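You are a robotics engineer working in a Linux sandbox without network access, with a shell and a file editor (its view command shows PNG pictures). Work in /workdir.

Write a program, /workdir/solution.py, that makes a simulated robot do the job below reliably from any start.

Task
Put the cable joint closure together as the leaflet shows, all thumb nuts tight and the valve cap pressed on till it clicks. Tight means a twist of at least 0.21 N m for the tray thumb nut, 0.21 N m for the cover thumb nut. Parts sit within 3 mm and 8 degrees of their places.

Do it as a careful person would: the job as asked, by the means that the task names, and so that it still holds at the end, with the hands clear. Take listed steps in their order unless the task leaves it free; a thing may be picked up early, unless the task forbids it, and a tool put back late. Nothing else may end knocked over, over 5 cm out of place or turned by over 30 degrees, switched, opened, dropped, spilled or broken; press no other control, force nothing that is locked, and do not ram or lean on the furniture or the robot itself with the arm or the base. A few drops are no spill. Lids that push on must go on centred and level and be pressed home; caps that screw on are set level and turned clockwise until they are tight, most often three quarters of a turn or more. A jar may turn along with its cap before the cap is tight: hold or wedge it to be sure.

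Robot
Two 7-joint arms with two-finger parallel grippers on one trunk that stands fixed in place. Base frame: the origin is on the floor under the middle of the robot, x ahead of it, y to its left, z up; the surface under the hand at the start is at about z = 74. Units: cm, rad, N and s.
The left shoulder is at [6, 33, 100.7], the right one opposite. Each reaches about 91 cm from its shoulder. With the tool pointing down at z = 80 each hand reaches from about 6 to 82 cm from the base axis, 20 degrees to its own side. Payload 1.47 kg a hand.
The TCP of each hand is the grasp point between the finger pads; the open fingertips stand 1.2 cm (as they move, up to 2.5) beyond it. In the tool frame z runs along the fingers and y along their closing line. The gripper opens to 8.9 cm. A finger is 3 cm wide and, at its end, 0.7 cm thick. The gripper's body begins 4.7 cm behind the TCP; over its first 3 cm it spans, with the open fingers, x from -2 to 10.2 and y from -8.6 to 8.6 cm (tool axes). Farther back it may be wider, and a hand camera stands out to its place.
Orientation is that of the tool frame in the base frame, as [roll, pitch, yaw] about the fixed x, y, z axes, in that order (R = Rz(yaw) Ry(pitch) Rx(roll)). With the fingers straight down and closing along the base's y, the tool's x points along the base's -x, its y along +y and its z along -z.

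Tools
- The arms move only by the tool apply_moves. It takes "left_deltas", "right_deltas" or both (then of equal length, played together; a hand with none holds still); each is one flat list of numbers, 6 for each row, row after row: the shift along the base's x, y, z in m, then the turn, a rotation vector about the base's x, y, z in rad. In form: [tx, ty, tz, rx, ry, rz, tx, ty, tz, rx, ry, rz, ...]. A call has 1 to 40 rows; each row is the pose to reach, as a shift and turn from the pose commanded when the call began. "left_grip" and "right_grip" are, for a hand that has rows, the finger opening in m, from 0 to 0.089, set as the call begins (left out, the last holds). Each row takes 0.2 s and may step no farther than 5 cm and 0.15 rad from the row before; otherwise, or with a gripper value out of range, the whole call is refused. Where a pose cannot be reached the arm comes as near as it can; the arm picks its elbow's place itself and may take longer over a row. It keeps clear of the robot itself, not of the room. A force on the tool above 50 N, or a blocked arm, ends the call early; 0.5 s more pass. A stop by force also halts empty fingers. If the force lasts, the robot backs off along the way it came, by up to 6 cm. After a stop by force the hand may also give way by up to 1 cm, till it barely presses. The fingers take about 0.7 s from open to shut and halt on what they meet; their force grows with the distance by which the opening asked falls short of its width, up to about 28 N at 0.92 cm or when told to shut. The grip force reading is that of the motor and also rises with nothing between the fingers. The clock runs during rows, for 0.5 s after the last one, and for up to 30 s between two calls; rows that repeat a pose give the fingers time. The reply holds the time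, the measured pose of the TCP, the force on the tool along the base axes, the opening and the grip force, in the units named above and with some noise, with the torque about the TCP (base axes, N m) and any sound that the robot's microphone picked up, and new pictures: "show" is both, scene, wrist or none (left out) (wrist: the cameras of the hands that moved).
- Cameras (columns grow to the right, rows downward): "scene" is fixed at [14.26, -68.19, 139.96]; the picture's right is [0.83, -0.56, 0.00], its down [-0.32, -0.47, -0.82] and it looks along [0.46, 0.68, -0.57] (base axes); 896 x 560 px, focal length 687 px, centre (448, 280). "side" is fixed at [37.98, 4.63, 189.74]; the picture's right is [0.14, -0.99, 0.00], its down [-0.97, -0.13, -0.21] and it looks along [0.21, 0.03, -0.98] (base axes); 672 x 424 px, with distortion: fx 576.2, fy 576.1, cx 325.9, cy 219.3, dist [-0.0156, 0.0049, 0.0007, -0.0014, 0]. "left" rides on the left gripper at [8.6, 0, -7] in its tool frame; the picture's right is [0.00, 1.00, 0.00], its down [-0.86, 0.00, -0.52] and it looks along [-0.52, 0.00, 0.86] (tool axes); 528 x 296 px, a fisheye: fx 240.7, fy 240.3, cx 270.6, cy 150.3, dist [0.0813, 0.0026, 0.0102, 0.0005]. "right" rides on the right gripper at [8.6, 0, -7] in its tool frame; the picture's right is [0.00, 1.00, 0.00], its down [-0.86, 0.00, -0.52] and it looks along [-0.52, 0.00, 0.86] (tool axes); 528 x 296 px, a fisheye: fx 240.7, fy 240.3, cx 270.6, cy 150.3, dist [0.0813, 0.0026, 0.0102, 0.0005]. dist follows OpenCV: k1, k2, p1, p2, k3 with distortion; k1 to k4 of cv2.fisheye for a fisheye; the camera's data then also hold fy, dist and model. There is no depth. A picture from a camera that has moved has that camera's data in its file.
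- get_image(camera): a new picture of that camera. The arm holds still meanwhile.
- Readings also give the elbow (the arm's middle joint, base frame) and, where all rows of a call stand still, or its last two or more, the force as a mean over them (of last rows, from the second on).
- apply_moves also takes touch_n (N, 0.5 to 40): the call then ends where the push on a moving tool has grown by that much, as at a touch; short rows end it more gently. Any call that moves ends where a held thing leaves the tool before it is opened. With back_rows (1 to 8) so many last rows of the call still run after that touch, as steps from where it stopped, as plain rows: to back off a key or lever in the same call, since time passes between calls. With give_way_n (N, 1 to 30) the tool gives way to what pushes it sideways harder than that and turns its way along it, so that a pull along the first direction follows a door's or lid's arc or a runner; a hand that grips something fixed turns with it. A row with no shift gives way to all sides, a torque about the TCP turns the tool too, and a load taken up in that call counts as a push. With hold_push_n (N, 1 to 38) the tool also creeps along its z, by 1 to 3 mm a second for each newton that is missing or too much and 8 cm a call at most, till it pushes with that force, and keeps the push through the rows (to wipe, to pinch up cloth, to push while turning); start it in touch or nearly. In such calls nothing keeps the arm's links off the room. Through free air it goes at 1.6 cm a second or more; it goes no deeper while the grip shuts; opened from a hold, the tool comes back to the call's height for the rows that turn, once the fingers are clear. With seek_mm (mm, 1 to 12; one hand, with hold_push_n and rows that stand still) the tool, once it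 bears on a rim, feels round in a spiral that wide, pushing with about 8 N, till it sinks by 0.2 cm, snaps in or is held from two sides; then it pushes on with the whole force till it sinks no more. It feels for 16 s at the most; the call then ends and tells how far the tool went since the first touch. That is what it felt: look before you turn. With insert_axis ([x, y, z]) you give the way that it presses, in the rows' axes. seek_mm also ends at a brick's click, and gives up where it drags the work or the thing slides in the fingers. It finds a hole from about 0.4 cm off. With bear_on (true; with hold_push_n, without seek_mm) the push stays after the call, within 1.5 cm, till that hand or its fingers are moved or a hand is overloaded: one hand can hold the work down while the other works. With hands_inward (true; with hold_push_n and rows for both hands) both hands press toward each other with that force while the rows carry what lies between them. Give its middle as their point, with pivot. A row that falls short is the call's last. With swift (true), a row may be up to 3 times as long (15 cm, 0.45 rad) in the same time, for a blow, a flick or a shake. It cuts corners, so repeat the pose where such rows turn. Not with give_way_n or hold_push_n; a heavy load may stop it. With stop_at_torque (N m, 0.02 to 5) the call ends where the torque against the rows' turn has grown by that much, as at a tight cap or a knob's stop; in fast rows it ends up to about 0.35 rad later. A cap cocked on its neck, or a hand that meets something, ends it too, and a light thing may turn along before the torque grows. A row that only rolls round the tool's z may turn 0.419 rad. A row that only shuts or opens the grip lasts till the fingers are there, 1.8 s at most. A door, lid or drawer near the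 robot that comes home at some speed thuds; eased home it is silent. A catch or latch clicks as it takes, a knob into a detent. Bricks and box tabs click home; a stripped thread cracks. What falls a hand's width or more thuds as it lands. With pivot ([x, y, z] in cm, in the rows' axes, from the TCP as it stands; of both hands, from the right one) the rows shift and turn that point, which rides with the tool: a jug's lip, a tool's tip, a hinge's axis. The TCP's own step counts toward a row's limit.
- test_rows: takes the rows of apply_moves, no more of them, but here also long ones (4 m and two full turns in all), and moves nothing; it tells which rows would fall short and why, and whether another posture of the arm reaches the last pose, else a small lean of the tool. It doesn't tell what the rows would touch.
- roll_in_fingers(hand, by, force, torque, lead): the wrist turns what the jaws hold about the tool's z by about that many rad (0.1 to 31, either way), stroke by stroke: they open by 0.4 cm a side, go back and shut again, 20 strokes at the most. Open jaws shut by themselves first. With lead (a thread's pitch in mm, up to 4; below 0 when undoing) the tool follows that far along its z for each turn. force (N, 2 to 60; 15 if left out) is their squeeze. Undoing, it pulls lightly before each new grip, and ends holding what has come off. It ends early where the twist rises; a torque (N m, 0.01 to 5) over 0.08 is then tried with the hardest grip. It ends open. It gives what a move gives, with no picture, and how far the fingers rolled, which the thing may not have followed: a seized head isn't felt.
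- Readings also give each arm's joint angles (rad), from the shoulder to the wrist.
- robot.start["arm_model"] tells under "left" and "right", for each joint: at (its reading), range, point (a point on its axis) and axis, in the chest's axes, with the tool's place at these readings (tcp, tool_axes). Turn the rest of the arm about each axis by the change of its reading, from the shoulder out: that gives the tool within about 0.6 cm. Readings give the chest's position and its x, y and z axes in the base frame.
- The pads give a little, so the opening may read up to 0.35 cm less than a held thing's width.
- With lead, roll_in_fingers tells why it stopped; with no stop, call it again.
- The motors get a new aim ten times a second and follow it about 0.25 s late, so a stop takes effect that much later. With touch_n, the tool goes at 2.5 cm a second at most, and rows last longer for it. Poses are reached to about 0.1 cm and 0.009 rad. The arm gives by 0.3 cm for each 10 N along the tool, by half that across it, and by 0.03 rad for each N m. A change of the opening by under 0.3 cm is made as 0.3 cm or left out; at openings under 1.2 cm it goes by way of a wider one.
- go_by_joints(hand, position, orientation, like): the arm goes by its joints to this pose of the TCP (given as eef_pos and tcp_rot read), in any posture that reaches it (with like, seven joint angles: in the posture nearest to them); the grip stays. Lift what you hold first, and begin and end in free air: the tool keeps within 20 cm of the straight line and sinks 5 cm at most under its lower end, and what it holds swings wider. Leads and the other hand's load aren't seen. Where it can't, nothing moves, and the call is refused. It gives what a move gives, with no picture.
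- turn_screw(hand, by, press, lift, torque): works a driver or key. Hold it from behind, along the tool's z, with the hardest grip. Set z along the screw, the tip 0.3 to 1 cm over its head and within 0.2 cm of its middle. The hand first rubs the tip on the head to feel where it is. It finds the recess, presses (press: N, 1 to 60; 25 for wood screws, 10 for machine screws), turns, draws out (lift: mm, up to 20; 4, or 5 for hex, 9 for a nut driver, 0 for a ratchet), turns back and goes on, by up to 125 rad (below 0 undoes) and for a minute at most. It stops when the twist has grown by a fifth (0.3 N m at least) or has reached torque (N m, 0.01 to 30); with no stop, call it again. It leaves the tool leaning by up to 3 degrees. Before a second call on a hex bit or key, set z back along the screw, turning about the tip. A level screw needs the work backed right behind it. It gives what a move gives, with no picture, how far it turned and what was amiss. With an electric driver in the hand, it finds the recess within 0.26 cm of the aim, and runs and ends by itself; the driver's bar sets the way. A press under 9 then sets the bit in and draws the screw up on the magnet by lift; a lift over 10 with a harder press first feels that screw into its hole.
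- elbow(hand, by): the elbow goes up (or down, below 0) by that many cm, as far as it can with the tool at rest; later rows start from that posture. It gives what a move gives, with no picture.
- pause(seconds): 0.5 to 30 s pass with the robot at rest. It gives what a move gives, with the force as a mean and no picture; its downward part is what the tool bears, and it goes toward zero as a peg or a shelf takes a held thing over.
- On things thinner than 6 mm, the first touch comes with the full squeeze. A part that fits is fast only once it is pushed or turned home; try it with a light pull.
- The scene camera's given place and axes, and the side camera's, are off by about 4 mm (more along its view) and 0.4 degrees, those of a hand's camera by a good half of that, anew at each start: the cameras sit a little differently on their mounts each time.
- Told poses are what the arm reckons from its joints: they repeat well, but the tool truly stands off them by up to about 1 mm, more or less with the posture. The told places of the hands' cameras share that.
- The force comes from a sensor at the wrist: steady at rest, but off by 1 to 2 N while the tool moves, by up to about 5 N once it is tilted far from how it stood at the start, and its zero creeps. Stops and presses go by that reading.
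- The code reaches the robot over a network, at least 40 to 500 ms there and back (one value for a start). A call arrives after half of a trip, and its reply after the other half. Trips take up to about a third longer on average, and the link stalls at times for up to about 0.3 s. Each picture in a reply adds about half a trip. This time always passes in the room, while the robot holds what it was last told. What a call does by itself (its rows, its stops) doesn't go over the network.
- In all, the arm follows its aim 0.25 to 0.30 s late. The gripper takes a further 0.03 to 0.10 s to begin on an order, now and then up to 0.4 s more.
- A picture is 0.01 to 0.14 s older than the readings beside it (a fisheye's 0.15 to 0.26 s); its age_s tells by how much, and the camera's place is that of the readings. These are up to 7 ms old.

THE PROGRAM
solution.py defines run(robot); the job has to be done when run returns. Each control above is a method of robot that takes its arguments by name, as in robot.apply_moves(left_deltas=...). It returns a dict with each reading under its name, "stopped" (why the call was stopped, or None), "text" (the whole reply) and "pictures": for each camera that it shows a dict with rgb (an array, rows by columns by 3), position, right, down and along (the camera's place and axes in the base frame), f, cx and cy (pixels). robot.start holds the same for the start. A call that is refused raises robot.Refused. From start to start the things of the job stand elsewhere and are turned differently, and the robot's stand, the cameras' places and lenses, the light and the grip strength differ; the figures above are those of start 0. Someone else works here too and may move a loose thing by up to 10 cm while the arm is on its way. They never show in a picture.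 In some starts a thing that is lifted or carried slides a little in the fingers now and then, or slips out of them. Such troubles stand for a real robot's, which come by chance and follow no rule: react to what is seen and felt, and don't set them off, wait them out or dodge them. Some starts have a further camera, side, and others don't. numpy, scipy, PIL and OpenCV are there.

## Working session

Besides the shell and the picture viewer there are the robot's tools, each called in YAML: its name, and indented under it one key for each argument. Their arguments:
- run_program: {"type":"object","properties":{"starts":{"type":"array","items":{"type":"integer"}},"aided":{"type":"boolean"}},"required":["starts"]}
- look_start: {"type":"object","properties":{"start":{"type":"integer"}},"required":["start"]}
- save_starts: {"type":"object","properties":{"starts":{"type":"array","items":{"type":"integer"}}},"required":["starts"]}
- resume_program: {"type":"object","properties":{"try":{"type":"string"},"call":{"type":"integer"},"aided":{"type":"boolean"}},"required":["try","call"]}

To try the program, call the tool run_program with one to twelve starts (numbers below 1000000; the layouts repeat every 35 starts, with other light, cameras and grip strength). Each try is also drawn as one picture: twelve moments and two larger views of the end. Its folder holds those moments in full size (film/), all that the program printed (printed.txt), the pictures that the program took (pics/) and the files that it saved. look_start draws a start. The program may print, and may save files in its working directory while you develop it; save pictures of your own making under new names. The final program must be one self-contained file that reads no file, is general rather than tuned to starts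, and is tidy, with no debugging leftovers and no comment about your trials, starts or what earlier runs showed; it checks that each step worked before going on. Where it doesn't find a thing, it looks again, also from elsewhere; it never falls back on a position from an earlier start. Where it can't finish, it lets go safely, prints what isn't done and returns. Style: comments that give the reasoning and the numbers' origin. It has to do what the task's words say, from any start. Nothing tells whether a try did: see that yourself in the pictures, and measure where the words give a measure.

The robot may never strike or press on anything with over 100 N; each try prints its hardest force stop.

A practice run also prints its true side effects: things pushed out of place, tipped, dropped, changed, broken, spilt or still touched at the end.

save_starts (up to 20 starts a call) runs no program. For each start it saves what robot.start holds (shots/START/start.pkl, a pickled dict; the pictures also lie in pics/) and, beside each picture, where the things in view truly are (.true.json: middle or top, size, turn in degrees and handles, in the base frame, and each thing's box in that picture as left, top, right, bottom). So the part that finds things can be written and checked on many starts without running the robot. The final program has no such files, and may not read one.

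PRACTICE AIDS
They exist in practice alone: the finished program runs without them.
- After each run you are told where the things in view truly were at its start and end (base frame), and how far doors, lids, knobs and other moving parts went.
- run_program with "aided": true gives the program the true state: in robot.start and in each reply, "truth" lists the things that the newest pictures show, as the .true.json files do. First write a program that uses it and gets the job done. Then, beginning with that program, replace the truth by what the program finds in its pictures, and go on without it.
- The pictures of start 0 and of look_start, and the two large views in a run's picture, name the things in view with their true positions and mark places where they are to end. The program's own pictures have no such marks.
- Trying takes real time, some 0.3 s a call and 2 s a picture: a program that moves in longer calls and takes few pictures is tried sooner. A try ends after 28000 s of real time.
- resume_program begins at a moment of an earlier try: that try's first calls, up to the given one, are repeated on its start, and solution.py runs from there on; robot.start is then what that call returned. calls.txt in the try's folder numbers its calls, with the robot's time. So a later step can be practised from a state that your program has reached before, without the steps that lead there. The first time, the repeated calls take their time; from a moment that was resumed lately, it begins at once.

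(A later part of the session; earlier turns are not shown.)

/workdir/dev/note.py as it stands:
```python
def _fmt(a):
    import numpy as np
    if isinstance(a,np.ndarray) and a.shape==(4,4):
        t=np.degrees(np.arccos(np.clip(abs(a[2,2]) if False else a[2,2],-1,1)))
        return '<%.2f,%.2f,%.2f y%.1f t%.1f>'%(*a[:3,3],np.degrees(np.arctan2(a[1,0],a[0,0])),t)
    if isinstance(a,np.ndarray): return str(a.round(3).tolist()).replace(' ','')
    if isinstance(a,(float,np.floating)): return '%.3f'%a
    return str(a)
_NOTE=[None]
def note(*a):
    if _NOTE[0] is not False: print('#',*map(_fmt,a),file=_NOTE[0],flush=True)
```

```bash
cd /workdir && cat src/b_shape.py src/c_parts.py
```

```text
# ------------------------------------------------------------------------------------------------
# Models
# ------------------------------------------------------------------------------------------------

# Ranges of hue (degrees), saturation and value, in pictures balanced on the blue bench mat.  They
# are wide enough for the gripper's shadow, so brass counts as yellow and brown as orange.
HUES = (-30, 330)
COLOURS = {
    "mat": [((185, 222), (0.18, 0.45), (0.45, 9))],
    "red": [((-15, 11), (0.45, 1), (0.1, 9))],
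    "orange": [((11, 36), (0.25, 1), (0.2, 9))],
    "yellow": [((34, 72), (0.17, 1), (0.25, 9))],
    "lime": [((68, 112), (0.25, 1), (0.15, 9))],
    "green": [((115, 165), (0.28, 1), (0.15, 9))],
    "blue": [((212, 240), (0.47, 1), (0.15, 9))],
    "white": [(HUES, (0, 0.17), (0.9, 9))],
    "pale": [(HUES, (0, 0.21), (0.55, 9))],
    "grey": [(HUES, (0, 0.22), (0.2, 1.05))],
    "lit grey": [(HUES, (0, 0.2), (0.52, 0.95))],   # the shell stays under 0.5
    "dark": [(HUES, (0, 0.3), (0, 0.6))],
    "colourless": [(HUES, (0, 0.19), (0, 9))],
    "any": [(HUES, (0, 1), (0, 9))],
}
COLOURS["brassy"] = COLOURS["yellow"] + COLOURS["white"]    # brass may mirror a lamp


class Shape:
    """Coloured boxes and upright cylinders, and points along the edges a camera can see."""

    def __init__(self, spacing=1.0, colour="dark", swing=np.pi / 2):
        self.spacing = spacing  # between the edge points
        self.colour = colour    # the main colour, by which the thing is looked for
        self.swing = swing      # how far it may stand turned, either way
        self.marks = None       # lines that tell its top from its underside
        self.boxes, self.box_colours = np.zeros((0, 2, 3)), []
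        self.rods, self.rod_colours = np.zeros((0, 5)), []
        self.points, self.tangents = np.zeros((0, 3)), np.zeros((0, 3))
        self.low, self.high = np.full(3, np.inf), np.full(3, -np.inf)

    @property
    def middle(self):
        return (self.low + self.high) / 2

    @property
    def radius(self):
        return np.linalg.norm(self.high - self.low) / 2

    @property
    def is_round(self):
        """Round parts look the same at any yaw, all others after half a turn."""
        return not len(self.boxes)

    @property
    def heart(self):
        """The middle of what has the main colour, if that is one solid; else of the whole."""
        middles = np.vstack([self.boxes.mean(1), np.c_[self.rods[:, :2], self.rods[:, 3:].mean(1)]])
        own = middles[np.array(self.box_colours + self.rod_colours) == list(COLOURS).index(self.colour)]
        return own[0] if len(own) == 1 else self.middle

    def _edge(self, points, tangents):
        self.points = np.vstack([self.points, points])
        self.tangents = np.vstack([self.tangents, np.broadcast_to(tangents, points.shape)])

    def _solid(self, low, high, colour):
        self.low, self.high = np.minimum(self.low, low), np.maximum(self.high, high)
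        return list(COLOURS).index(colour or self.colour)

    def line(self, a, b):
        a, b = np.array(a, float), np.array(b, float)
        count = max(2, int(np.linalg.norm(b - a) / self.spacing))
        self._edge(a + (b - a) * (np.arange(count)[:, None] + 0.5) / count, unit(b - a))

    def loop(self, corners, z):
        for a, b in zip(corners, corners[1:] + corners[:1]):
            self.line((*a, z), (*b, z))

    def circle(self, x, y, z, radius):
        count = max(10, int(2 * np.pi * radius / self.spacing))
        angle = np.arange(count) * 2 * np.pi / count
        cos, sin = np.cos(angle), np.sin(angle)
        self._edge(np.c_[cos, sin, 0 * cos] * radius + (x, y, z), np.c_[-sin, cos, 0 * cos])

    def prism(self, corners, low, high):
        self.loop(corners, low)
        self.loop(corners, high)
        for corner in corners:
            self.line((*corner, low), (*corner, high))

    def block(self, xs, ys, zs, colour=None):
        """A solid box whose edges are not used."""
        corners = np.sort(np.array([xs, ys, zs], float).T, axis=0)
        self.boxes = np.vstack([self.boxes, [corners]])
        self.box_colours.append(self._solid(*corners, colour))

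    def box(self, xs, ys, zs, colour=None):
        self.block(xs, ys, zs, colour)
        self.prism(rectangle(xs, ys), *zs)

    def rod(self, x, y, radius, low, high, colour=None):
        """A solid cylinder whose rims are not used."""
        self.rods = np.vstack([self.rods, (x, y, radius, low, high)])
        self.rod_colours.append(
            self._solid((x - radius, y - radius, low), (x + radius, y + radius, high), colour))

    def cylinder(self, x, y, radius, low, high, colour=None):
        self.rod(x, y, radius, low, high, colour)
        self.circle(x, y, low, radius)
        self.circle(x, y, high, radius)

    def face(self, z):
        """Start the marks, which lie on the end face at this height and show only from its side."""
        self.marks = Shape(self.spacing)
        self.marks.block(both(9), both(9), (z, self.middle[2]))
        return self.marks

    def edges(self, eye):
        """Edge points and directions, with the outlines that the cylinders show to this eye."""
        points, tangents = [self.points], [self.tangents]
        for x, y, radius, low, high in self.rods:
            away = np.hypot(eye[0] - x, eye[1] - y)
            if away <= radius:
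                continue
            count = max(2, int((high - low) / self.spacing))
            z = low + (high - low) * (np.arange(count) + 0.5) / count
            for side in (-1, 1):
                angle = np.arctan2(eye[1] - y, eye[0] - x) + side * np.arccos(radius / away)
                points.append(grid([x + radius * np.cos(angle)], [y + radius * np.sin(angle)], z))
                tangents.append(np.tile((0.0, 0.0, 1.0), (count, 1)))
        return np.vstack(points), np.vstack(tangents)

    def _entries(self, eye, points, grown):
        """Where each ray from the eye (0) through a point (1) enters each solid; else inf."""
        rays = points - eye
        rays = np.where(np.abs(rays) < 1e-9, 1e-9, rays)

        def slab(low, high, axis):
            a = (low[:, None] - grown - eye[axis]) / rays[:, axis]
            b = (high[:, None] + grown - eye[axis]) / rays[:, axis]
            return np.minimum(a, b), np.maximum(a, b)

        def shared(*spans):
            near = np.max([span[0] for span in spans], axis=0)
            far = np.min([span[1] for span in spans], axis=0)
            return np.where((near < far) & (far > 0), near, np.inf)

        offset = eye[:2] - self.rods[:, :2]
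        square = (rays[:, :2] ** 2).sum(1)
        nearest = -offset @ rays[:, :2].T / square
        outside = (offset ** 2).sum(1) - (self.rods[:, 2] + grown) ** 2
        half = np.sqrt(np.maximum(nearest ** 2 - outside[:, None] / square, 0))
        return np.vstack([
            shared(*(slab(self.boxes[:, 0, k], self.boxes[:, 1, k], k) for k in range(3))),
            shared((nearest - half, nearest + half), slab(self.rods[:, 3], self.rods[:, 4], 2))])

    def entry(self, eye, points, grown=0.0):
        return self._entries(eye, points, grown).min(0)

    def patches(self, eye):
        """An even spread of surface points that the eye sees, their colours, and points beside."""
        margin = 0.3 + 0.1 * self.radius
        across = np.linalg.svd((self.middle - eye)[None])[2][1:]
        steps = np.linspace(-1, 1, 21) * (self.radius + margin)
        plane = self.middle + grid(steps, steps) @ across
        entries = self._entries(eye, plane, 0.0)
        inside = np.isfinite(entries).any(0)
        beside = np.isfinite(self.entry(eye, plane, margin)) & ~inside
        surface = eye + (plane[inside] - eye) * entries.min(0)[inside, None]
        colours = np.array(self.box_colours + self.rod_colours)[entries.argmin(0)[inside]]
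        return surface, colours, plane[beside]

    def box_distance(self, points):
        """How far each point is from the box around the whole shape; below 0 inside it."""
        past = np.maximum(self.low - points, points - self.high)
        return np.linalg.norm(np.maximum(past, 0), axis=-1) + np.minimum(past.max(-1), 0)

    def distance(self, points):
        """How far each point is from the solid; below 0 inside it."""
        points = points[:, None]
        past_box = np.maximum(self.boxes[:, 0] - points, points - self.boxes[:, 1])
        past_rod = np.stack([
            np.linalg.norm(points[..., :2] - self.rods[:, :2], axis=-1) - self.rods[:, 2],
            np.maximum(self.rods[:, 3] - points[..., 2], points[..., 2] - self.rods[:, 4])], -1)
        return np.hstack([np.linalg.norm(np.maximum(past, 0), axis=-1) + np.minimum(past.max(-1), 0)
                          for past in (past_box, past_rod)]).min(1)


def rectangle(xs, ys):
    return [(xs[0], ys[0]), (xs[1], ys[0]), (xs[1], ys[1]), (xs[0], ys[1])]


def both(half):
    return (-half, half)


# The parts' sizes are measured from close-up pictures, to about 0.3 mm.  Each frame has its origin
# in the middle of the underside.  The shell's x points from the cartridge ring to the brass pins.
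STUDS = rectangle(both(9.0), both(6.6))
RIM, PLATE, STUD_TOP, TRAY_HEIGHT = 5.8, 0.7, 7.5, 1.0


def shell_shape():
    shape = Shape(0.45)
    shape.block(both(13.45), both(5.3), (0, 0.8))                               # floor
    shape.rod(-9.8, 0, 1.35, 0.8, 2.4)                                          # cartridge ring
    shape.circle(-9.8, 0, 2.4, 1.35)
    shape.circle(-9.8, 0, 2.4, 1.08)
    shape.rod(0, 0, 0.3, 4.7, 6.3, "pale")                                      # tray stud
    for side in (-1, 1):
        shape.block(both(13.45), (side * 4.8, side * 5.3), (0, 5.3))            # wall
        shape.block(both(13.45), (side * 4.8, side * 7.95), (5.3, RIM))         # flange
        shape.loop(rectangle(both(13.45), (side * 4.82, side * 7.95)), RIM)
        shape.loop(rectangle(both(13.43), (side * 5.44, side * 5.76)), RIM)     # gasket
        shape.block((side * 12.5, side * 13.45), both(5.3), (0, 2.4))           # end wall
        for ys in ((-4.8, -3.7), both(1.0), (3.7, 4.8)):                        # teeth by the slots
            shape.block((side * 12.5, side * 13.45), ys, (2.4, 5.0))
            shape.block((side * 12.65, side * 13.35), ys, (5.0, RIM))
            shape.loop(rectangle((side * 12.65, side * 13.35), ys), RIM)
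        shape.rod(side * 5.5, 0, 0.4, 1.2, 6.0)                                 # tray post
        shape.rod(9.8, side * 2.1, 0.3, 0.8, 3.0, "yellow")                     # earth pin
    for x, y in STUDS:
        shape.rod(x, y, 0.3, RIM, STUD_TOP - 0.1, "pale")
        shape.circle(x, y, STUD_TOP, 0.2)
    return shape


def stud_shape():
    """What shows of a cover stud above the cover."""
    shape = Shape(0.08, "pale")
    shape.rod(0, 0, 0.29, 0.1, 0.65)
    shape.rod(0, 0, 0.22, 0.8, 1.0)
    shape.circle(0, 0, 1.0, 0.22)
    return shape


def cover_shape():
    shape = Shape(0.45)
    shape.box(both(13.97), both(7.98), (0, PLATE))
    shape.box(both(7.5), both(2.48), (PLATE, 3.0))                              # grip
    shape.rod(0, 0, 0.36, 3.0, 4.1, "yellow")                                   # valve
    for x, y in STUDS:
        shape.circle(x, y, PLATE, 0.42)
    return shape


def seal_shape(colour, lit=None):
    """An H in plan, with a foot that is chamfered by about 1.5 mm and has two grooves."""
    shape = Shape(0.15, lit or colour)
    shape.block(both(1.0), both(1.2), (0.3, 3.38), colour)
    shape.block(both(0.88), both(1.15), (0, 0.3), colour)
    foot = shape.face(0)
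    for side in (-1, 1):
        shape.block((side * 0.56, side * 1.0), both(1.57), (0.3, 3.38), colour)
        shape.block((side * 0.68, side * 0.88), both(1.45), (0, 0.3), colour)
        shape.line((side * 0.88, -1.45, 0), (side * 0.88, 1.45, 0))
        shape.line((-0.6, side * 1.15, 0), (0.6, side * 1.15, 0))
        foot.line((side * 0.57, -1, 0), (side * 0.57, 1, 0))
    half = [(1.0, 1.57), (0.56, 1.57), (0.56, 1.2), (-0.56, 1.2), (-0.56, 1.57), (-1.0, 1.57)]
    outline = half + [(-x, -y) for x, y in half]
    shape.loop(outline, 3.38)
    for corner in outline:
        shape.line((*corner, 0.4), (*corner, 3.38))
    return shape


def lid_shape(colour="white", height=0.4):
    shape = Shape(0.25, colour)
    shape.box(both(7.0), both(2.7), (0, height), "pale" if colour == "white" else colour)
    for x, radius in ((-5.5, 0.48), (0, 0.41), (5.5, 0.48)):
        shape.circle(x, 0, 0, radius)
        shape.circle(x, 0, height, radius)
    return shape


def tray_shape(colour):
    """A thicker lid, with two pockets of seven white sleeves each."""
    shape = lid_shape(colour, TRAY_HEIGHT)
    top = shape.face(TRAY_HEIGHT)
    for side in (-1, 1):
        shape.block((side * 1.0, side * 4.6), both(2.1), (0.5, TRAY_HEIGHT + 0.001), "any")
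        for y in np.linspace(-1.95, 1.95, 14):
            top.line((side * 2.3, y, TRAY_HEIGHT), (side * 3.3, y, TRAY_HEIGHT))
    return shape


def link_shape():
    shape = Shape(0.15, "lime")
    shape.box(both(0.7), both(2.9), (0, 0.4), "brassy")
    shape.box(both(0.59), both(1.16), (0.4, 3.97))
    for y in both(2.1):
        shape.circle(0, y, 0.4, 0.38)
    return shape


def cartridge_shape():
    shape = Shape(0.15, "yellow")
    shape.rod(0, 0, 0.945, 0.3, 3.6, "pale")
    shape.cylinder(0, 0, 0.85, 0, 0.05, "pale")                                 # chamfered foot
    shape.cylinder(0, 0, 1.0, 3.6, 4.58)
    return shape


def nut_shape():
    shape = Shape(0.15, "yellow")
    shape.rod(0, 0, 0.75, 0, 0.6, "brassy")
    shape.cylinder(0, 0, 1.34, 0.6, 1.6, "brassy")
    shape.circle(0, 0, 1.6, 0.31)
    shape.circle(0, 0, 0, 0.31)
    shape.circle(0, 0, 0, 0.75)
    shape.face(0).circle(0, 0, 0, 0.75)
    return shape


def cap_shape():
    shape = Shape(0.12, "blue")
    shape.cylinder(0, 0, 0.78, 0, 1.67)
    shape.face(0).circle(0, 0, 0, 0.42)
    return shape


def leaflet_shape():
    """A board that leans back by 30 degrees from the origin, as a flight of steps, and its base."""
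    shape = Shape(1.0, "colourless", swing=0.35)    # it faces its reader
    shape.block((0, 20), both(21.15), (0, 0.1))
    shape.block((0.6, 15.4), both(21.1), (0, 1.0))
    for share in np.arange(1, 13) / 12:
        shape.block((15.25 * share, 15.4), both(21.1), (0, 26.4 * share - 0.1))
    shape.line((0, -21.15, 0.2), (0, 21.15, 0.2))
    for y in both(21.15):
        shape.line((0, y, 0.2), (15.25, y, 26.5))
        shape.line((0, y, 0.1), (20, y, 0.1))
    return shape


@dataclass(eq=False)
class Kind:
    """A sort of part, and how it is held and fitted."""
    name: str
    shape: Shape
    grips: tuple = ()       # (tool yaw in the part's frame, width); the first is used for fitting
    tip: float = 0.0        # height of the fingertips above the part's underside
    bite: float = 0.6       # from the fingertips up to the middle of the gripped faces
    lead: float = 0.0       # how far above its seat the part meets its slot, pins or posts
    push: float = 6.0       # force that takes it home
    twist: float = 0.0      # N m that the task asks of a nut
    stand: float = 0.0      # height of its underside above the bench as it is laid out


ACROSS_X, ACROSS_Y = np.pi / 2, 0.0
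PUSH_FIT = 26.0     # the task gives 6 to 24 N for push fits

STUD = stud_shape()
SHELL = Kind("shell", shell_shape())
LEAFLET = Kind("leaflet", leaflet_shape())
COVER = Kind("cover", cover_shape(), ((ACROSS_Y, 5.0),), tip=1.0, bite=1.0, lead=1.7, push=10.0)
RED_SEAL = Kind("blanking seal", seal_shape("red"), ((ACROSS_X, 2.0), (ACROSS_Y, 3.15)),
                tip=1.5, bite=0.9, lead=3.4, push=PUSH_FIT)
GREY_SEAL = replace(RED_SEAL, name="cable seal", shape=seal_shape("grey", "lit grey"))
CARTRIDGE = Kind("cartridge", cartridge_shape(), ((0.0, 2.0),), tip=2.9, bite=1.1,
                 lead=1.6, push=10.0)
LINK = Kind("earth link", link_shape(), ((ACROSS_X, 1.2), (ACROSS_Y, 2.4)), tip=2.6, bite=0.7,
            lead=2.6, push=12.0)
BLUE_TRAY = Kind("blue tray", tray_shape("blue"), ((ACROSS_Y, 5.4),), tip=0.18, bite=0.4, lead=5.4)
ORANGE_TRAY = replace(BLUE_TRAY, name="orange tray", shape=tray_shape("orange"), lead=4.4)
GREEN_TRAY = replace(BLUE_TRAY, name="green tray", shape=tray_shape("green"), lead=3.4)
BROWN_TRAY = replace(ORANGE_TRAY, name="brown tray", lead=2.4)
LID = replace(BLUE_TRAY, name="tray lid", shape=lid_shape(), tip=-0.12, bite=0.3,
              lead=1.4, stand=1.0)
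COVER_NUT = Kind("cover thumb nut", nut_shape(), ((0.0, 2.7),), tip=0.45, lead=1.0,
                 twist=0.21)
TRAY_NUT = replace(COVER_NUT, name="tray thumb nut")
CAP = Kind("valve cap", cap_shape(), ((0.0, 1.6),), tip=0.35, lead=1.3,
           push=PUSH_FIT)

# Pairs that share a model and a colour range: the first of each is the duller one.
DULLER = {TRAY_NUT: COVER_NUT, BROWN_TRAY: ORANGE_TRAY}
VIVID = 0.665   # saturation: brown and brass have 0.4 to 0.62, orange and yellow over 0.7

# The leaflet's steps, each with the part's seat in the shell's frame.
STEPS = [
    (RED_SEAL, flat(-13, 2.35, 2.4)), (GREY_SEAL, flat(-13, -2.35, 2.4)),
    (GREY_SEAL, flat(13, 2.35, 2.4)), (RED_SEAL, flat(13, -2.35, 2.4)),
    (CARTRIDGE, flat(-9.8, 0, 0.7)), (LINK, flat(9.8, 0, 0.7)),
    *[(kind, flat(z=1.2 + level * TRAY_HEIGHT))
      for level, kind in enumerate((BLUE_TRAY, ORANGE_TRAY, GREEN_TRAY, BROWN_TRAY, LID))],
    (TRAY_NUT, flat(z=1.6 + 4 * TRAY_HEIGHT)),
    (COVER, flat(z=RIM)),
    # Crosswise, so that the cover comes down evenly.
    *[(COVER_NUT, flat(*STUDS[corner], RIM + PLATE)) for corner in (0, 2, 1, 3)],
    (CAP, flat(z=RIM + 3.15)),
]


@dataclass(eq=False)
class Thing:
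    """One part, where it was last seen; a fitted part also has its seat."""
    kind: Kind
    pose: np.ndarray
    seat: np.ndarray = None


def solids(things, *but):
    return [(thing.kind.shape, thing.pose) for thing in things if thing not in but]


def finger_length(opening):
    """TCP to fingertips.  They swing on 5.5 cm links: 1.2 cm when open, 2.5 cm at most."""
    return np.sqrt(5.5 ** 2 - (opening / 2 - 0.9) ** 2) - 3.0


def gripper_shape(opening):
    """The hand in the tool's frame: the task's figures, and the fingers' steps from pictures."""
    shape, tip, inner = Shape(), finger_length(opening), opening / 2
    for side in (-1, 1):
        for thick, start, end in ((0.7, 0, 2.0), (1.25, 2.0, 4.5), (2.3, 4.5, 5.1), (3.3, 5.1, 7.5)):
            shape.block(both(1.5), (side * inner, side * (inner + thick)), (tip - start, tip - end))
    shape.block(both(2.0), both(max(6.0, inner + 4.2)), (-4.7, -7.7))
    shape.block(both(4.0), both(6.5), (-7.7, -22))
    return shape
```

```bash
cd /workdir && cat src/d_view.py src/e_find.py
```

```text
# ------------------------------------------------------------------------------------------------
# Pictures
# ------------------------------------------------------------------------------------------------

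class Camera:
    """A hand's fisheye camera: its mount on the tool, its lens and its colour balance."""

    def __init__(self, picture, tool):
        axes = np.array([picture["right"], picture["down"], picture["along"]], float).T
        self.mount = inverse(tool) @ frame(picture["position"],
                                           Rotation.from_matrix(axes).as_rotvec())
        self.focal = np.array([picture["f"], picture["fy"]], float)
        self.centre = np.array([picture["cx"], picture["cy"]], float)
        self.stretch = [*picture["dist"][::-1], 1]
        self.mat = np.array([140.0, 172.0, 195.0])  # a usual mat, until a picture shows it

    def pixels(self, points):
        """Where points, given in the camera's frame, lie in the picture."""
        off_axis = np.hypot(points[..., 0], points[..., 1]) + 1e-9
        angle = np.arctan2(off_axis, points[..., 2])
        scale = angle * np.polyval(self.stretch, np.minimum(angle, 1.4) ** 2) / off_axis
        return points[..., :2] * scale[..., None] * self.focal + self.centre

    def balanced(self, rgb):
        """Hue, saturation and value, scaled so that the mat always comes out the same blue."""
        hue, saturation, value = cv2.split(cv2.cvtColor(rgb / 255, cv2.COLOR_RGB2HSV))
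        mat = (abs(hue - 207) < 28) & (abs(saturation - 0.31) < 0.19) & (value > 0.42)
        if mat.mean() > 0.1:
            self.mat = np.median(rgb[mat], axis=0)
        hsv = cv2.cvtColor(np.float32(rgb / self.mat * (0.72, 0.88, 1.0)), cv2.COLOR_RGB2HSV)
        hsv[..., 0] = (hsv[..., 0] + 30) % 360 - 30
        return hsv


class View:
    """One picture, with the tool's pose and opening when it was taken."""

    def __init__(self, rgb, camera, tool, opening):
        self.rgb = np.asarray(rgb, np.float32)
        self.camera, self.tool, self.gripper = camera, tool, gripper_shape(opening)
        self.hsv = camera.balanced(cv2.GaussianBlur(self.rgb, (0, 0), 0.6))
        self.masks = np.array([
            np.any([cv2.inRange(self.hsv, *np.array(ranges, float).T) for ranges in shades], axis=0)
            for shades in COLOURS.values()])

    @property
    def pose(self):
        return self.tool @ self.camera.mount

    def eye(self, pose):
        """The camera's place in a thing's frame."""
        return carry(inverse(pose), self.pose[:3, 3])

    def pixels(self, points):
        return self.camera.pixels(carry(inverse(self.pose), points))

    def shows(self, pixels, margin=3):
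        size = np.array(self.rgb.shape[1::-1])
        return np.all((pixels >= margin) & (pixels <= size - 1 - margin), axis=-1)

    def unhidden(self, points, blockers):
        """Which points lie behind neither the hand nor any of the (shape, pose) pairs."""
        grown = 0.12    # the models' own uncertainty
        rays = points - self.pose[:3, 3]
        lengths = np.linalg.norm(rays, axis=1)
        free = np.ones(len(points), bool)
        for shape, pose in [(self.gripper, self.tool), *blockers]:
            middle = carry(pose, shape.middle) - self.pose[:3, 3]
            near = free & (middle @ middle - (rays @ middle / lengths) ** 2 < (shape.radius + 0.3) ** 2)
            if near.any():
                entry = shape.entry(self.eye(pose), carry(inverse(pose), points[near]), grown)
                # What a thing merely rests on or against does not hide it.
                free[near] = (1 - entry) * lengths[near] < 3 * grown
        return free

    def coloured(self, points, colours):
        """Which points are in the picture, and which of those have their colour (an index)."""
        pixels = np.rint(self.pixels(points)).astype(int)
        shown = self.shows(pixels)
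        return shown, shown & self.masks[colours, pixels[..., 1] * shown, pixels[..., 0] * shown]


def sample(image, pixels):
    """Interpolated values of an image at a two-dimensional array of pixels."""
    return cv2.remap(image, pixels.astype(np.float32), None, cv2.INTER_CUBIC,
                     borderMode=cv2.BORDER_REPLICATE)


def visible_edges(view, shape, pose, blockers):
    """Model points and picture normals of the edges that stand free in a view."""
    eye = view.eye(pose)
    points, tangents = shape.edges(eye)
    pixels = view.pixels(carry(pose, points))
    # An edge that points at the camera has no direction in the picture.
    keep = view.shows(pixels) & (np.abs((unit(points - eye) * tangents).sum(1)) < 0.96)
    keep[keep] = shape.entry(eye, points[keep], -0.004) > 1
    keep[keep] = view.unhidden(carry(pose, points[keep]), blockers)
    points, tangents, pixels = points[keep], tangents[keep], pixels[keep]
    # An inner edge within 3 pixels of the outline would be taken for the (stronger) outline.
    pixel = np.linalg.norm(points - eye, axis=1, keepdims=True) / view.camera.focal[0]
    across = unit(np.cross(points - eye, tangents)) * pixel
    beside = np.vstack([points + k * across for k in (-3, -0.1, 0.1, 3)])
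    solid = np.isfinite(shape.entry(eye, beside)).reshape(4, -1)
    keep = ~(solid[1] & solid[2]) | (solid[0] & solid[3])
    along = unit(view.pixels(carry(pose, points + 0.01 * tangents)) - pixels)
    return points[keep], np.c_[-along[:, 1], along[:, 0]][keep]


def nearest_edges(view, pixels, normals, reach):
    """How far along each normal the picture's best edge lies (pixels), and how clear it is."""
    steps = np.arange(-reach - 1, reach + 1.01, 0.5)
    across = pixels[:, None] + steps[:, None] * normals[:, None]
    along = normals[:, None, ::-1] * (0.6, -0.6)
    colours = (sample(view.rgb, across + along) + sample(view.rgb, across - along)) / 2
    slope = np.linalg.norm(colours[:, 2:] - colours[:, :-2], axis=2)
    before, here, after = slope[:, :-2], slope[:, 1:-1], slope[:, 2:]
    steps = steps[2:-2]
    merit = np.sqrt(here) * np.exp(-0.5 * (steps / reach) ** 2) * (here >= np.maximum(before, after))
    best = np.arange(len(pixels)), merit.argmax(1)
    bend = np.minimum(before[best] - 2 * here[best] + after[best], -1e-6)
    offsets = steps[best[1]] + np.clip(0.25 * (before[best] - after[best]) / bend, -0.5, 0.5)
    # Grain makes slopes of up to about 6 grey levels a pixel; from 26 on an edge is plain.
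    return offsets, np.clip((here[best] - 6) / 20, 0, 1) * (merit[best] > 0)


# ------------------------------------------------------------------------------------------------
# Finding and measuring things
# ------------------------------------------------------------------------------------------------

# How far a fit may shift and turn a pose (x, y, z and about x, y, z), as standard deviations.
ON_BENCH = np.array([1, 1, 0, 0, 0, 0.3])
NEAR_BENCH = np.array([1, 1, 0.1, 0.004, 0.004, 0.3])   # told poses are true to about 1 mm
ANYHOW = np.array([1, 1, 1, 0.3, 0.3, 0.3])
# Qualities (see below): a thing in plain view gets 0.65 to 0.9, chance likenesses up to 0.55.
SEEN = 0.45     # enough where the thing is expected
SURE = 0.56     # needed where it may be anywhere and any way up


def fit_edges(shape, views, blockers, model, freedom, reaches):
    """Robust least squares between a shape's edges and those in the views.

    model(values, view) gives the shape's pose and a function from its points to pixels.  The
    search for edges narrows from round to round (reaches, in pixels).  Returns the values.
    """
    scaled, free = np.zeros(len(freedom)), np.flatnonzero(freedom)
    for reach in reaches:
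        rows = []
        for view in views:
            pose, project = model(scaled * freedom, view)
            points, normals = visible_edges(view, shape, pose, blockers)
            if not len(points):
                continue
            pixels = project(points)
            slopes = [((model((scaled + step) * freedom, view)[1](points) - pixels) * normals).sum(1)
                      for step in np.eye(len(freedom))[free] * 1e-3]
            rows.append((np.array(slopes).T * 1e3, *nearest_edges(view, pixels, normals, reach)))
        if not rows:
            break
        slopes, offsets, clearness = (np.concatenate(column) for column in zip(*rows))
        step = np.zeros(len(free))
        for width in reach * np.array([1, 0.5, 0.3, 0.3]):
            weighted = slopes.T * clearness / (1 + ((slopes @ step - offsets) / width) ** 2) ** 2
            step = np.linalg.solve(weighted @ slopes + np.eye(len(free)),
                                   weighted @ offsets - scaled[free])
        scaled[free] += step
    return scaled * freedom


def refine(shape, pose, views, blockers, freedom, reaches=(5, 3, 2, 1.5), axes=np.eye(3)):
    """The pose near this one whose edges fit best; the freedom is along and about the axes."""
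    middle = frame(shape.middle)

    def model(values, view):
        moved = nudged(pose @ middle, axes @ values[:3], axes @ values[3:]) @ inverse(middle)
        return moved, lambda points: view.pixels(carry(moved, points))

    return model(fit_edges(shape, views, blockers, model, freedom, reaches), None)[0]


def calibrate(camera, shape, pose, views):
    """Correct a camera's mount and lens until its views of one thing on the bench agree."""
    def model(values, view):
        moved = nudged(pose, values[:3], values[3:6])
        local = inverse(view.pose @ frame(values[6:9], values[9:12])) @ moved

        def project(points):
            pixels = camera.pixels(carry(local, points))
            return pixels + values[12:14] + (pixels - camera.centre) * values[14]
        return view.pose @ local, project

    # The task puts the mount's error at 2 to 3 mm and 0.25 degrees; the lens is off by a pixel or so.
    freedom = np.r_[ON_BENCH, [0.2] * 3, [0.004] * 3, 1.0, 1.0, 0.003]
    values = fit_edges(shape, views, [], model, freedom, (7, 5, 3, 2, 1.5, 1.5))
    camera.mount = camera.mount @ frame(values[6:9], values[9:12])
    camera.centre, camera.focal = camera.centre + values[12:14], camera.focal * (1 + values[14])
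    return nudged(pose, values[:3], values[3:6])


def colour_match(shape, pose, views, blockers, shifts=np.zeros((1, 3))):
    """For each shift: the share of the shape that has its colours, less the share beside it."""
    counts = np.zeros((2, 2, len(shifts)))
    for view in views:
        surface, colours, beside = shape.patches(view.eye(pose))
        points = carry(pose, np.vstack([surface, beside]))
        colours = np.r_[colours, np.full(len(beside), list(COLOURS).index(shape.colour))]
        free = view.unhidden(points, blockers)
        inside = (np.arange(len(points)) < len(surface))[free]
        found = np.array(view.coloured(points[free] + shifts[:, None], colours[free]))
        counts += found[..., inside].sum(-1), found[..., ~inside].sum(-1)
    # The 10 keeps a thing that barely shows from scoring well.
    shares = counts[:, 1] / (counts[:, 0] + 10)
    return shares[0] - 0.7 * shares[1]


def edge_match(shape, pose, views, blockers, par=0.0):
    """The share of a shape's visible edges that the pictures show to about a pixel, less par."""
    agreeing, count = 0.0, 10
    for view in views:
        points, normals = visible_edges(view, shape, pose, blockers)
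        if len(points):
            offsets, clearness = nearest_edges(view, view.pixels(carry(pose, points)), normals, 3)
            agreeing += (np.sqrt(clearness) * np.exp(-0.5 * offsets ** 2) - par).sum()
            count += len(points)
    return agreeing / count


def quality(shape, pose, views, blockers):
    """From 0 to 1: how well both colours and edges bear a pose out."""
    colour = max(colour_match(shape, pose, views, blockers)[0], 0)
    return np.sqrt(colour * edge_match(shape, pose, views, blockers))


def credibility(shape, pose, views, blockers):
    """The quality of a fallen thing's pose, less a fine if it would float or be sunk in."""
    footing = min(underside(shape, pose) - TABLE, clearance(carry(pose, shape.points), blockers))
    return quality(shape, pose, views, blockers) - np.clip(0.3 * (abs(footing) - 0.15), 0, 0.12)


def vividness(shape, pose, views, blockers):
    """The saturation of a thing's colour; the upper quartile leaves out glare and blurred rims."""
    found = []
    for view in views:
        surface, colours, _ = shape.patches(view.eye(pose))
        points = carry(pose, surface)
        points = points[view.coloured(points, colours)[1] & view.unhidden(points, blockers)]
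        columns, rows = np.rint(view.pixels(points)).astype(int).T
        found.extend(view.hsv[rows, columns, 1])
    return np.percentile(found, 75)


def best_views(views, shape, pose, count=4):
    """The views that show most of a thing, and from nearest."""
    points = carry(pose, shape.points)
    merits = [view.shows(view.pixels(points), -10).mean() / np.linalg.norm(view.eye(pose))
              for view in views]
    return [views[index] for index in np.argsort(merits)[::-1][:count] if merits[index] > 0]


def colour_share(points, colour, views, blockers):
    """For each point: how many of the views that can see it show this colour there."""
    votes, voters = np.zeros(len(points)), np.full(len(points), 0.5)
    for view in views:
        shown, coloured = view.coloured(points, list(COLOURS).index(colour))
        shown[shown] = view.unhidden(points[shown], blockers)
        votes, voters = votes + (shown & coloured), voters + shown
    return votes / voters


def likely_spots(shape, views, blockers, area, heights):
    """Points in an area (two corners) where the views agree on the shape's colour, best first."""
    size = np.sqrt(np.prod((shape.high - shape.low)[:2]))
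    xs, ys = (np.arange(low, high, max(0.5, size / 8)) for low, high in zip(*area))
    peaks = []
    for z in heights:
        share = colour_share(grid(xs, ys, [z]), shape.colour, views, blockers).reshape(len(xs), -1)
        width = 0.3 * size / (xs[1] - xs[0])
        peaks.append(cv2.GaussianBlur(share, (0, 0), width)
                     - cv2.GaussianBlur(share, (0, 0), 2.5 * width))
    points, peaks = grid(xs, ys, heights), np.stack(peaks, -1).ravel()
    while peaks.max() > 0.05:
        spot = points[peaks.argmax()]
        peaks[np.linalg.norm(points - spot, axis=1) < 0.7 * size] = 0
        # It is not within another thing, and it rests on the bench or near another thing.
        room = clearance(spot[None], blockers)
        if room > 0.15 and (room < 2.5 or spot[2] < TABLE + 1.8 * shape.radius):
            yield spot


def clearance(points, blockers):
    """The least distance between the points and the (shape, pose) pairs, up to 3 cm."""
    least = 3.0
    for shape, pose in blockers:
        local = carry(inverse(pose), points)
        local = local[shape.box_distance(local) < least]
        if len(local):
            least = min(least, shape.distance(local).min())
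    return least


def level_shifts(half, steps=5):
    return grid(*[np.linspace(-half, half, 2 * steps + 1)] * 2, [0.0])


def best_fit(shape, guesses, views, blockers, freedom):
    """Quality and pose of the best of the guesses, once each is fitted to the edges."""
    poses = [refine(shape, guess, views, blockers, freedom) for guess in guesses]
    scores = [quality(shape, pose, views, blockers) for pose in poses]
    return max(scores), poses[np.argmax(scores)]


def by_colour(shape, guesses, shifts, views, blockers, count):
    """The count guesses whose colours match best, each moved by the shift that suits it."""
    scores = np.array([colour_match(shape, guess, views, blockers, shifts) for guess in guesses])
    # The mean of the shifts that are about as good as the best is finer than their grid.
    return [nudged(guesses[index], shifts[scores[index] >= scores[index].max() - 0.02].mean(0))
            for index in np.argsort(-scores.max(1))[:count]]


def follow(shape, pose, views, blockers, freedom=ON_BENCH):
    """Quality and pose of a thing that should be within about a centimetre of this pose."""
    views = best_views(views, shape, pose)
    arcs = (0,) if shape.is_round else (0, -0.6, 0.6)
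    turned = [nudged(pose, turn=(0, 0, arc / shape.radius)) for arc in arcs]
    shifted = by_colour(shape, turned, level_shifts(0.8 + 0.05 * shape.radius), views, blockers, 1)
    stayed, moved = (best_fit(shape, guesses, views, blockers, freedom)
                     for guesses in ([pose], shifted))
    # A long thing whose ends do not show fits about as well anywhere along its length.
    return moved if moved[0] > stayed[0] + 0.003 * shape.radius else stayed


def distinct(shape, found, blockers, least):
    """The poses among (quality, pose) pairs that are good enough and in nothing else's place."""
    poses = []
    for score, pose in sorted(found, key=first, reverse=True):
        core = carry(pose, shape.middle + (shape.points - shape.middle) * 0.6)
        note("   cand", shape.colour, score, pose, clearance(core, blockers))
        if score > least and clearance(core, blockers + [(shape, other) for other in poses]) > 0:
            poses.append(pose)
    return poses


def search_bench(shape, base, views, blockers, area, count=1):
    """Qualities and poses of what may be count things that stand upright at this height."""
    yaws = [0.0] if shape.is_round else np.arange(-8, 8) / 8 * shape.swing
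    # From above, a thing's colour is that of its top; the large ones are judged by their middle.
    mark = shape.middle if shape.radius > 10 else np.array([0, 0, shape.high[2] - 0.2])
    spots = likely_spots(shape, views, blockers, area, [base + mark[2]])
    for spot in itertools.islice(spots, 2 * count + 3):
        guesses = [flat(*spot[:2], base, yaw) @ flat(*-mark[:2]) for yaw in yaws]
        near = best_views(views, shape, flat(*spot[:2], base))
        # Colours place a large thing only roughly, so more of its guesses go on to the edges.
        for half, keep in ((0.6, 6), (0.1, 1 + int(shape.radius / 6))):
            shifts = level_shifts(half * shape.radius, 7)
            guesses = by_colour(shape, guesses, shifts, near, blockers, keep)
        yield max((follow(shape, guess, views, blockers) for guess in guesses), key=first)


def fit_fallen(shape, spot, views, blockers, hints=()):
    """Credibility and pose of a thing that lies any way up, with its colour at this spot."""
    # Every way up in steps of 30 degrees.  Spinning a round part about its axis changes nothing.
    ways = [flat(yaw=yaw) @ frame(turn=(0, lean * np.pi / 6, 0)) @ flat(yaw=spin)
            for lean in range(7) for yaw in np.arange(12) * np.pi / (6 if lean % 6 else 12)
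            for spin in ([0] if shape.is_round or lean % 6 == 0 else [0, np.pi / 2])
            if not (shape.is_round and lean % 6 == 0 and yaw)]
    guesses = [frame(spot) @ way @ frame(-shape.heart) for way in ways]
    views, reach = best_views(views, shape, guesses[0]), 0.4 + 0.3 * shape.radius
    shifts = grid(*[np.linspace(-reach, reach, 7)] * 3)

    def fitted(guess):
        pose = settled(shape, refine(shape, guess, views, blockers, ANYHOW))
        return credibility(shape, pose, views, blockers), pose

    def with_marks(fit):
        marks = edge_match(shape.marks, fit[1], views, blockers, par=0.25) if shape.marks else 0
        return fit[0] + 0.25 * marks + 0.02 * (fit[1][2, 2] > 0.9)     # upright is the likeliest

    # The best few ways are varied in steps of 12 degrees, and the best of those fitted to edges.
    finer = [guess @ frame(shape.middle, turn) @ frame(-shape.middle)
             for guess in by_colour(shape, guesses, shifts, views, blockers, 10)
             for turn in 0.2 * np.r_[np.zeros((1, 3)), np.eye(3), -np.eye(3)]]
    guesses = [by_colour(shape, finer[start:start + 7], shifts / 2.5, views, blockers, 1)[0]
               for start in range(0, len(finer), 7)]
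    _, pose = max(map(fitted, [*hints, *guesses]), key=first)
    # Most parts look much alike from either end, so the best fit is tried turned over as well.
    return max((fitted(rolled(shape, pose, quarters)) for quarters in range(4)), key=with_marks)


def rolled(shape, pose, quarters):
    """The pose after so many quarter turns about the thing's own x."""
    return pose @ frame(shape.middle, (quarters * np.pi / 2, 0, 0)) @ frame(-shape.middle)


def underside(shape, pose):
    return carry(pose, shape.points)[:, 2].min()


def settled(shape, pose):
    """A pose that nearly lies flat on the bench is made to do so exactly."""
    if shape.is_round:
        pose = pose @ flat(yaw=np.arctan2(pose[2, 1], pose[2, 0]))     # so that its y is level
    middle, up = frame(shape.middle), pose[:3, :3] @ np.round(pose[2, :3])
    level = nudged(pose @ middle, turn=np.cross(up, (0, 0, 1))) @ inverse(middle)
    above = underside(shape, level) - TABLE
    lies_flat = np.arccos(min(1, abs(pose[2, :3]).max())) < min(0.25, 0.4 / shape.radius)
    return raised(level, -above) if lies_flat and abs(above) < 0.2 else pose
```

```bash
cd /workdir && cat dev/ed.py && cat dev/drop.py && cat build.py && grep -h "slipped\|Slipped" -B3 runs/015_*/trace.txt | cut -c1-260 | head -30
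```

```text
import glob
def sub(a,b,n=1):
    hits=[f for f in glob.glob('/workdir/src/*.py') if a in open(f).read()]
    c=sum(open(f).read().count(a) for f in hits)
    if c==0 or (n and c!=n): print('!! EDIT FAILED',c,a[:70].replace('\n','|')); return
    for f in hits:
        s=open(f).read().replace(a,b); open(f,'w').write(s)
def between(a,z,b):
    """replace from a up to (not including) z"""
    hits=[f for f in glob.glob('/workdir/src/*.py') if a in open(f).read()]
    if len(hits)!=1: print('!! EDIT FAILED',len(hits),a[:70]); return
    s=open(hits[0]).read(); i=s.index(a); j=s.index(z,i+len(a)) if z else len(s); open(hits[0],'w').write(s[:i]+b+s[j:])
# practice only: let every part fall once somewhere on its way, to exercise the recovery
_rng=np.random.default_rng(START)
_play=Arm.play
def _pl(self,rows,opening=None,anchored=False,**o):
    st=_STEP[0]
    if self.holding and o.get('swift') and st is not None and st.plan.fits and not getattr(st,'dropped',0):
        st.dropped=1
        rows=rows[:int(_rng.integers(1,len(rows)))]
        lean=_rng.uniform(0,0.2 if st.kind.shape.radius>5 else 0.6); a=_rng.uniform(0,6.28)
        _play(self,rows,swift=True)
        self.move(self.within_reach(nudged(self.aim,turn=(lean*np.cos(a),lean*np.sin(a),0))))
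        note('SETBACK DROP',st.held)
        self.grip(st.plan.width+1.2); self.grip(0)
        raise Slipped
    return _play(self,rows,opening,anchored,**o)
Arm.play=_pl
def _tight(self):
    self.arm.screw(self.arm.wound+WRIST_RANGE,step=0.3,hold_push_n=4); return True
Step.tighten=_tight
_seated=Step.looks_seated
Step.looks_seated=lambda self,view: _seated(self,view) or bool(self.kind.twist and not self.lost and np.linalg.norm((self.thing.pose-self.target)[:3,3])<0.8)
_again=Bench.find_again
class _GiveUp(Exception): pass
def _fa(self,thing):
    try: _again(self,thing)
    except Setback as s:
        if 'nowhere' in str(s): raise _GiveUp(str(s))
        raise
Bench.find_again=_fa
_steprun=Step.run
def _sr(self):
    try: _steprun(self); note('SETBACK RESULT ok',self.kind.name)
    except (_GiveUp,Setback) as s: note('SETBACK RESULT FAILED',self.kind.name,s)
Step.run=_sr
_print=print
def print(*a,**k):
    if 'file' in k: _print(*a,**k)
import glob,sys,re
src=''.join(open(f).read() for f in sorted(glob.glob('/workdir/src/*.py')))
if sys.argv[1:]==['final']:
    src=''.join(l for l in src.splitlines(True) if not l.lstrip().startswith('note('))
else:
    src+='\n'+''.join(open('/workdir/dev/'+f).read()+'\n' for f in ['note.py','spy.py']+sys.argv[1:])
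compile(src,'solution.py','exec')
open('/workdir/solution.py','w').write(src)
# load 0.600
139 t=358.1 swift=True left=11x[0.22,21.25,7.54,0.0,0.0,-1.57] -> p=[58.69,1.38,89.11] F=[-0.1,0.6,0.1] Tz=0.01 w=0.0 g=15.2 q=[0.5,0.6,0.1,1.5,-0.0,1.1,-0.3] !! heard: thud / stopped in row 6 (left hand): the held thing left the tool
    pic 56 left
# SETBACK brown tray it slipped out of the fingers
--
184 t=475.5 left=1x[0.0,0.0,1.2,0.0,0.0,-0.0] -> p=[83.86,36.51,78.02] F=[0.1,0.2,-0.6] Tz=-0.01 w=2.71 g=27.9 q=[0.0,1.2,-0.1,0.7,0.2,0.9,-0.1]
# load 0.400
185 t=477.0 left=3x[0.02,-0.01,3.83,0.0,-0.0,0.0] -> p=[83.95,36.47,81.88] F=[0.0,0.2,-0.4] Tz=-0.01 w=0.0 g=19.5 q=[-0.0,1.2,-0.1,0.7,0.2,1.0,-0.1] !! stopped in row 3 (left hand): the held thing left the tool
# SETBACK tray thumb nut it slipped out of the fingers
--
160 t=397.3 right=1x[0.0,0.0,1.2,0.0,0.0,0.0] -> p=[38.5,-8.33,77.6] F=[0.4,0.4,-0.2] Tz=-0.02 w=5.4 g=0.9 q=[1.0,0.2,-0.3,2.5,0.1,0.5,-1.6]
# load 0.900
161 t=398.1 right=3x[-0.02,-0.0,3.79,0.0,0.0,0.0] -> p=[38.47,-8.35,77.86] F=[0.4,0.0,0.3] Tz=-0.02 w=0.0 g=22.7 q=[1.0,0.2,-0.3,2.5,0.1,0.5,-1.6] !! stopped in row 1 (right hand): the held thing left the tool
# SETBACK brown tray it slipped out of the fingers
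--
116 t=305.5 left=1x[0.0,0.0,1.2,0.0,-0.0,-0.0] -> p=[69.48,1.9,80.47] F=[0.7,0.0,2.3] Tz=0.0 w=1.13 g=0.1 q=[0.4,1.1,0.1,0.9,-0.1,1.2,0.2]
# load -2.600
117 t=306.7 left=3x[-0.01,0.07,3.59,0.0,0.0,-0.0] -> p=[69.49,2.01,83.07] F=[0.0,0.2,0.1] Tz=0.01 w=0.0 g=20.3 q=[0.4,1.1,0.1,0.8,-0.1,1.3,0.2] !! stopped in row 3 (left hand): the held thing left the tool
# SETBACK earth link it slipped out of the fingers
--
205 t=529.6 right=1x[0.0,0.0,1.2,0.0,-0.0,0.0] -> p=[70.95,-41.97,78.3] F=[-0.1,0.1,-0.3] Tz=-0.01 w=5.28 g=1.6 q=[0.2,0.9,-0.4,1.3,0.4,1.0,-0.5]
# load 0.200
206 t=530.4 right=3x[0.01,-0.01,3.79,0.0,0.0,0.0] -> p=[70.98,-41.98,78.64] F=[0.0,0.3,-0.1] Tz=0.0 w=0.0 g=15.3 q=[0.2,0.9,-0.4,1.3,0.4,1.0,-0.5] !! stopped in row 1 (right hand): the held thing left the tool
# SETBACK tray lid it slipped out of the fingers
```

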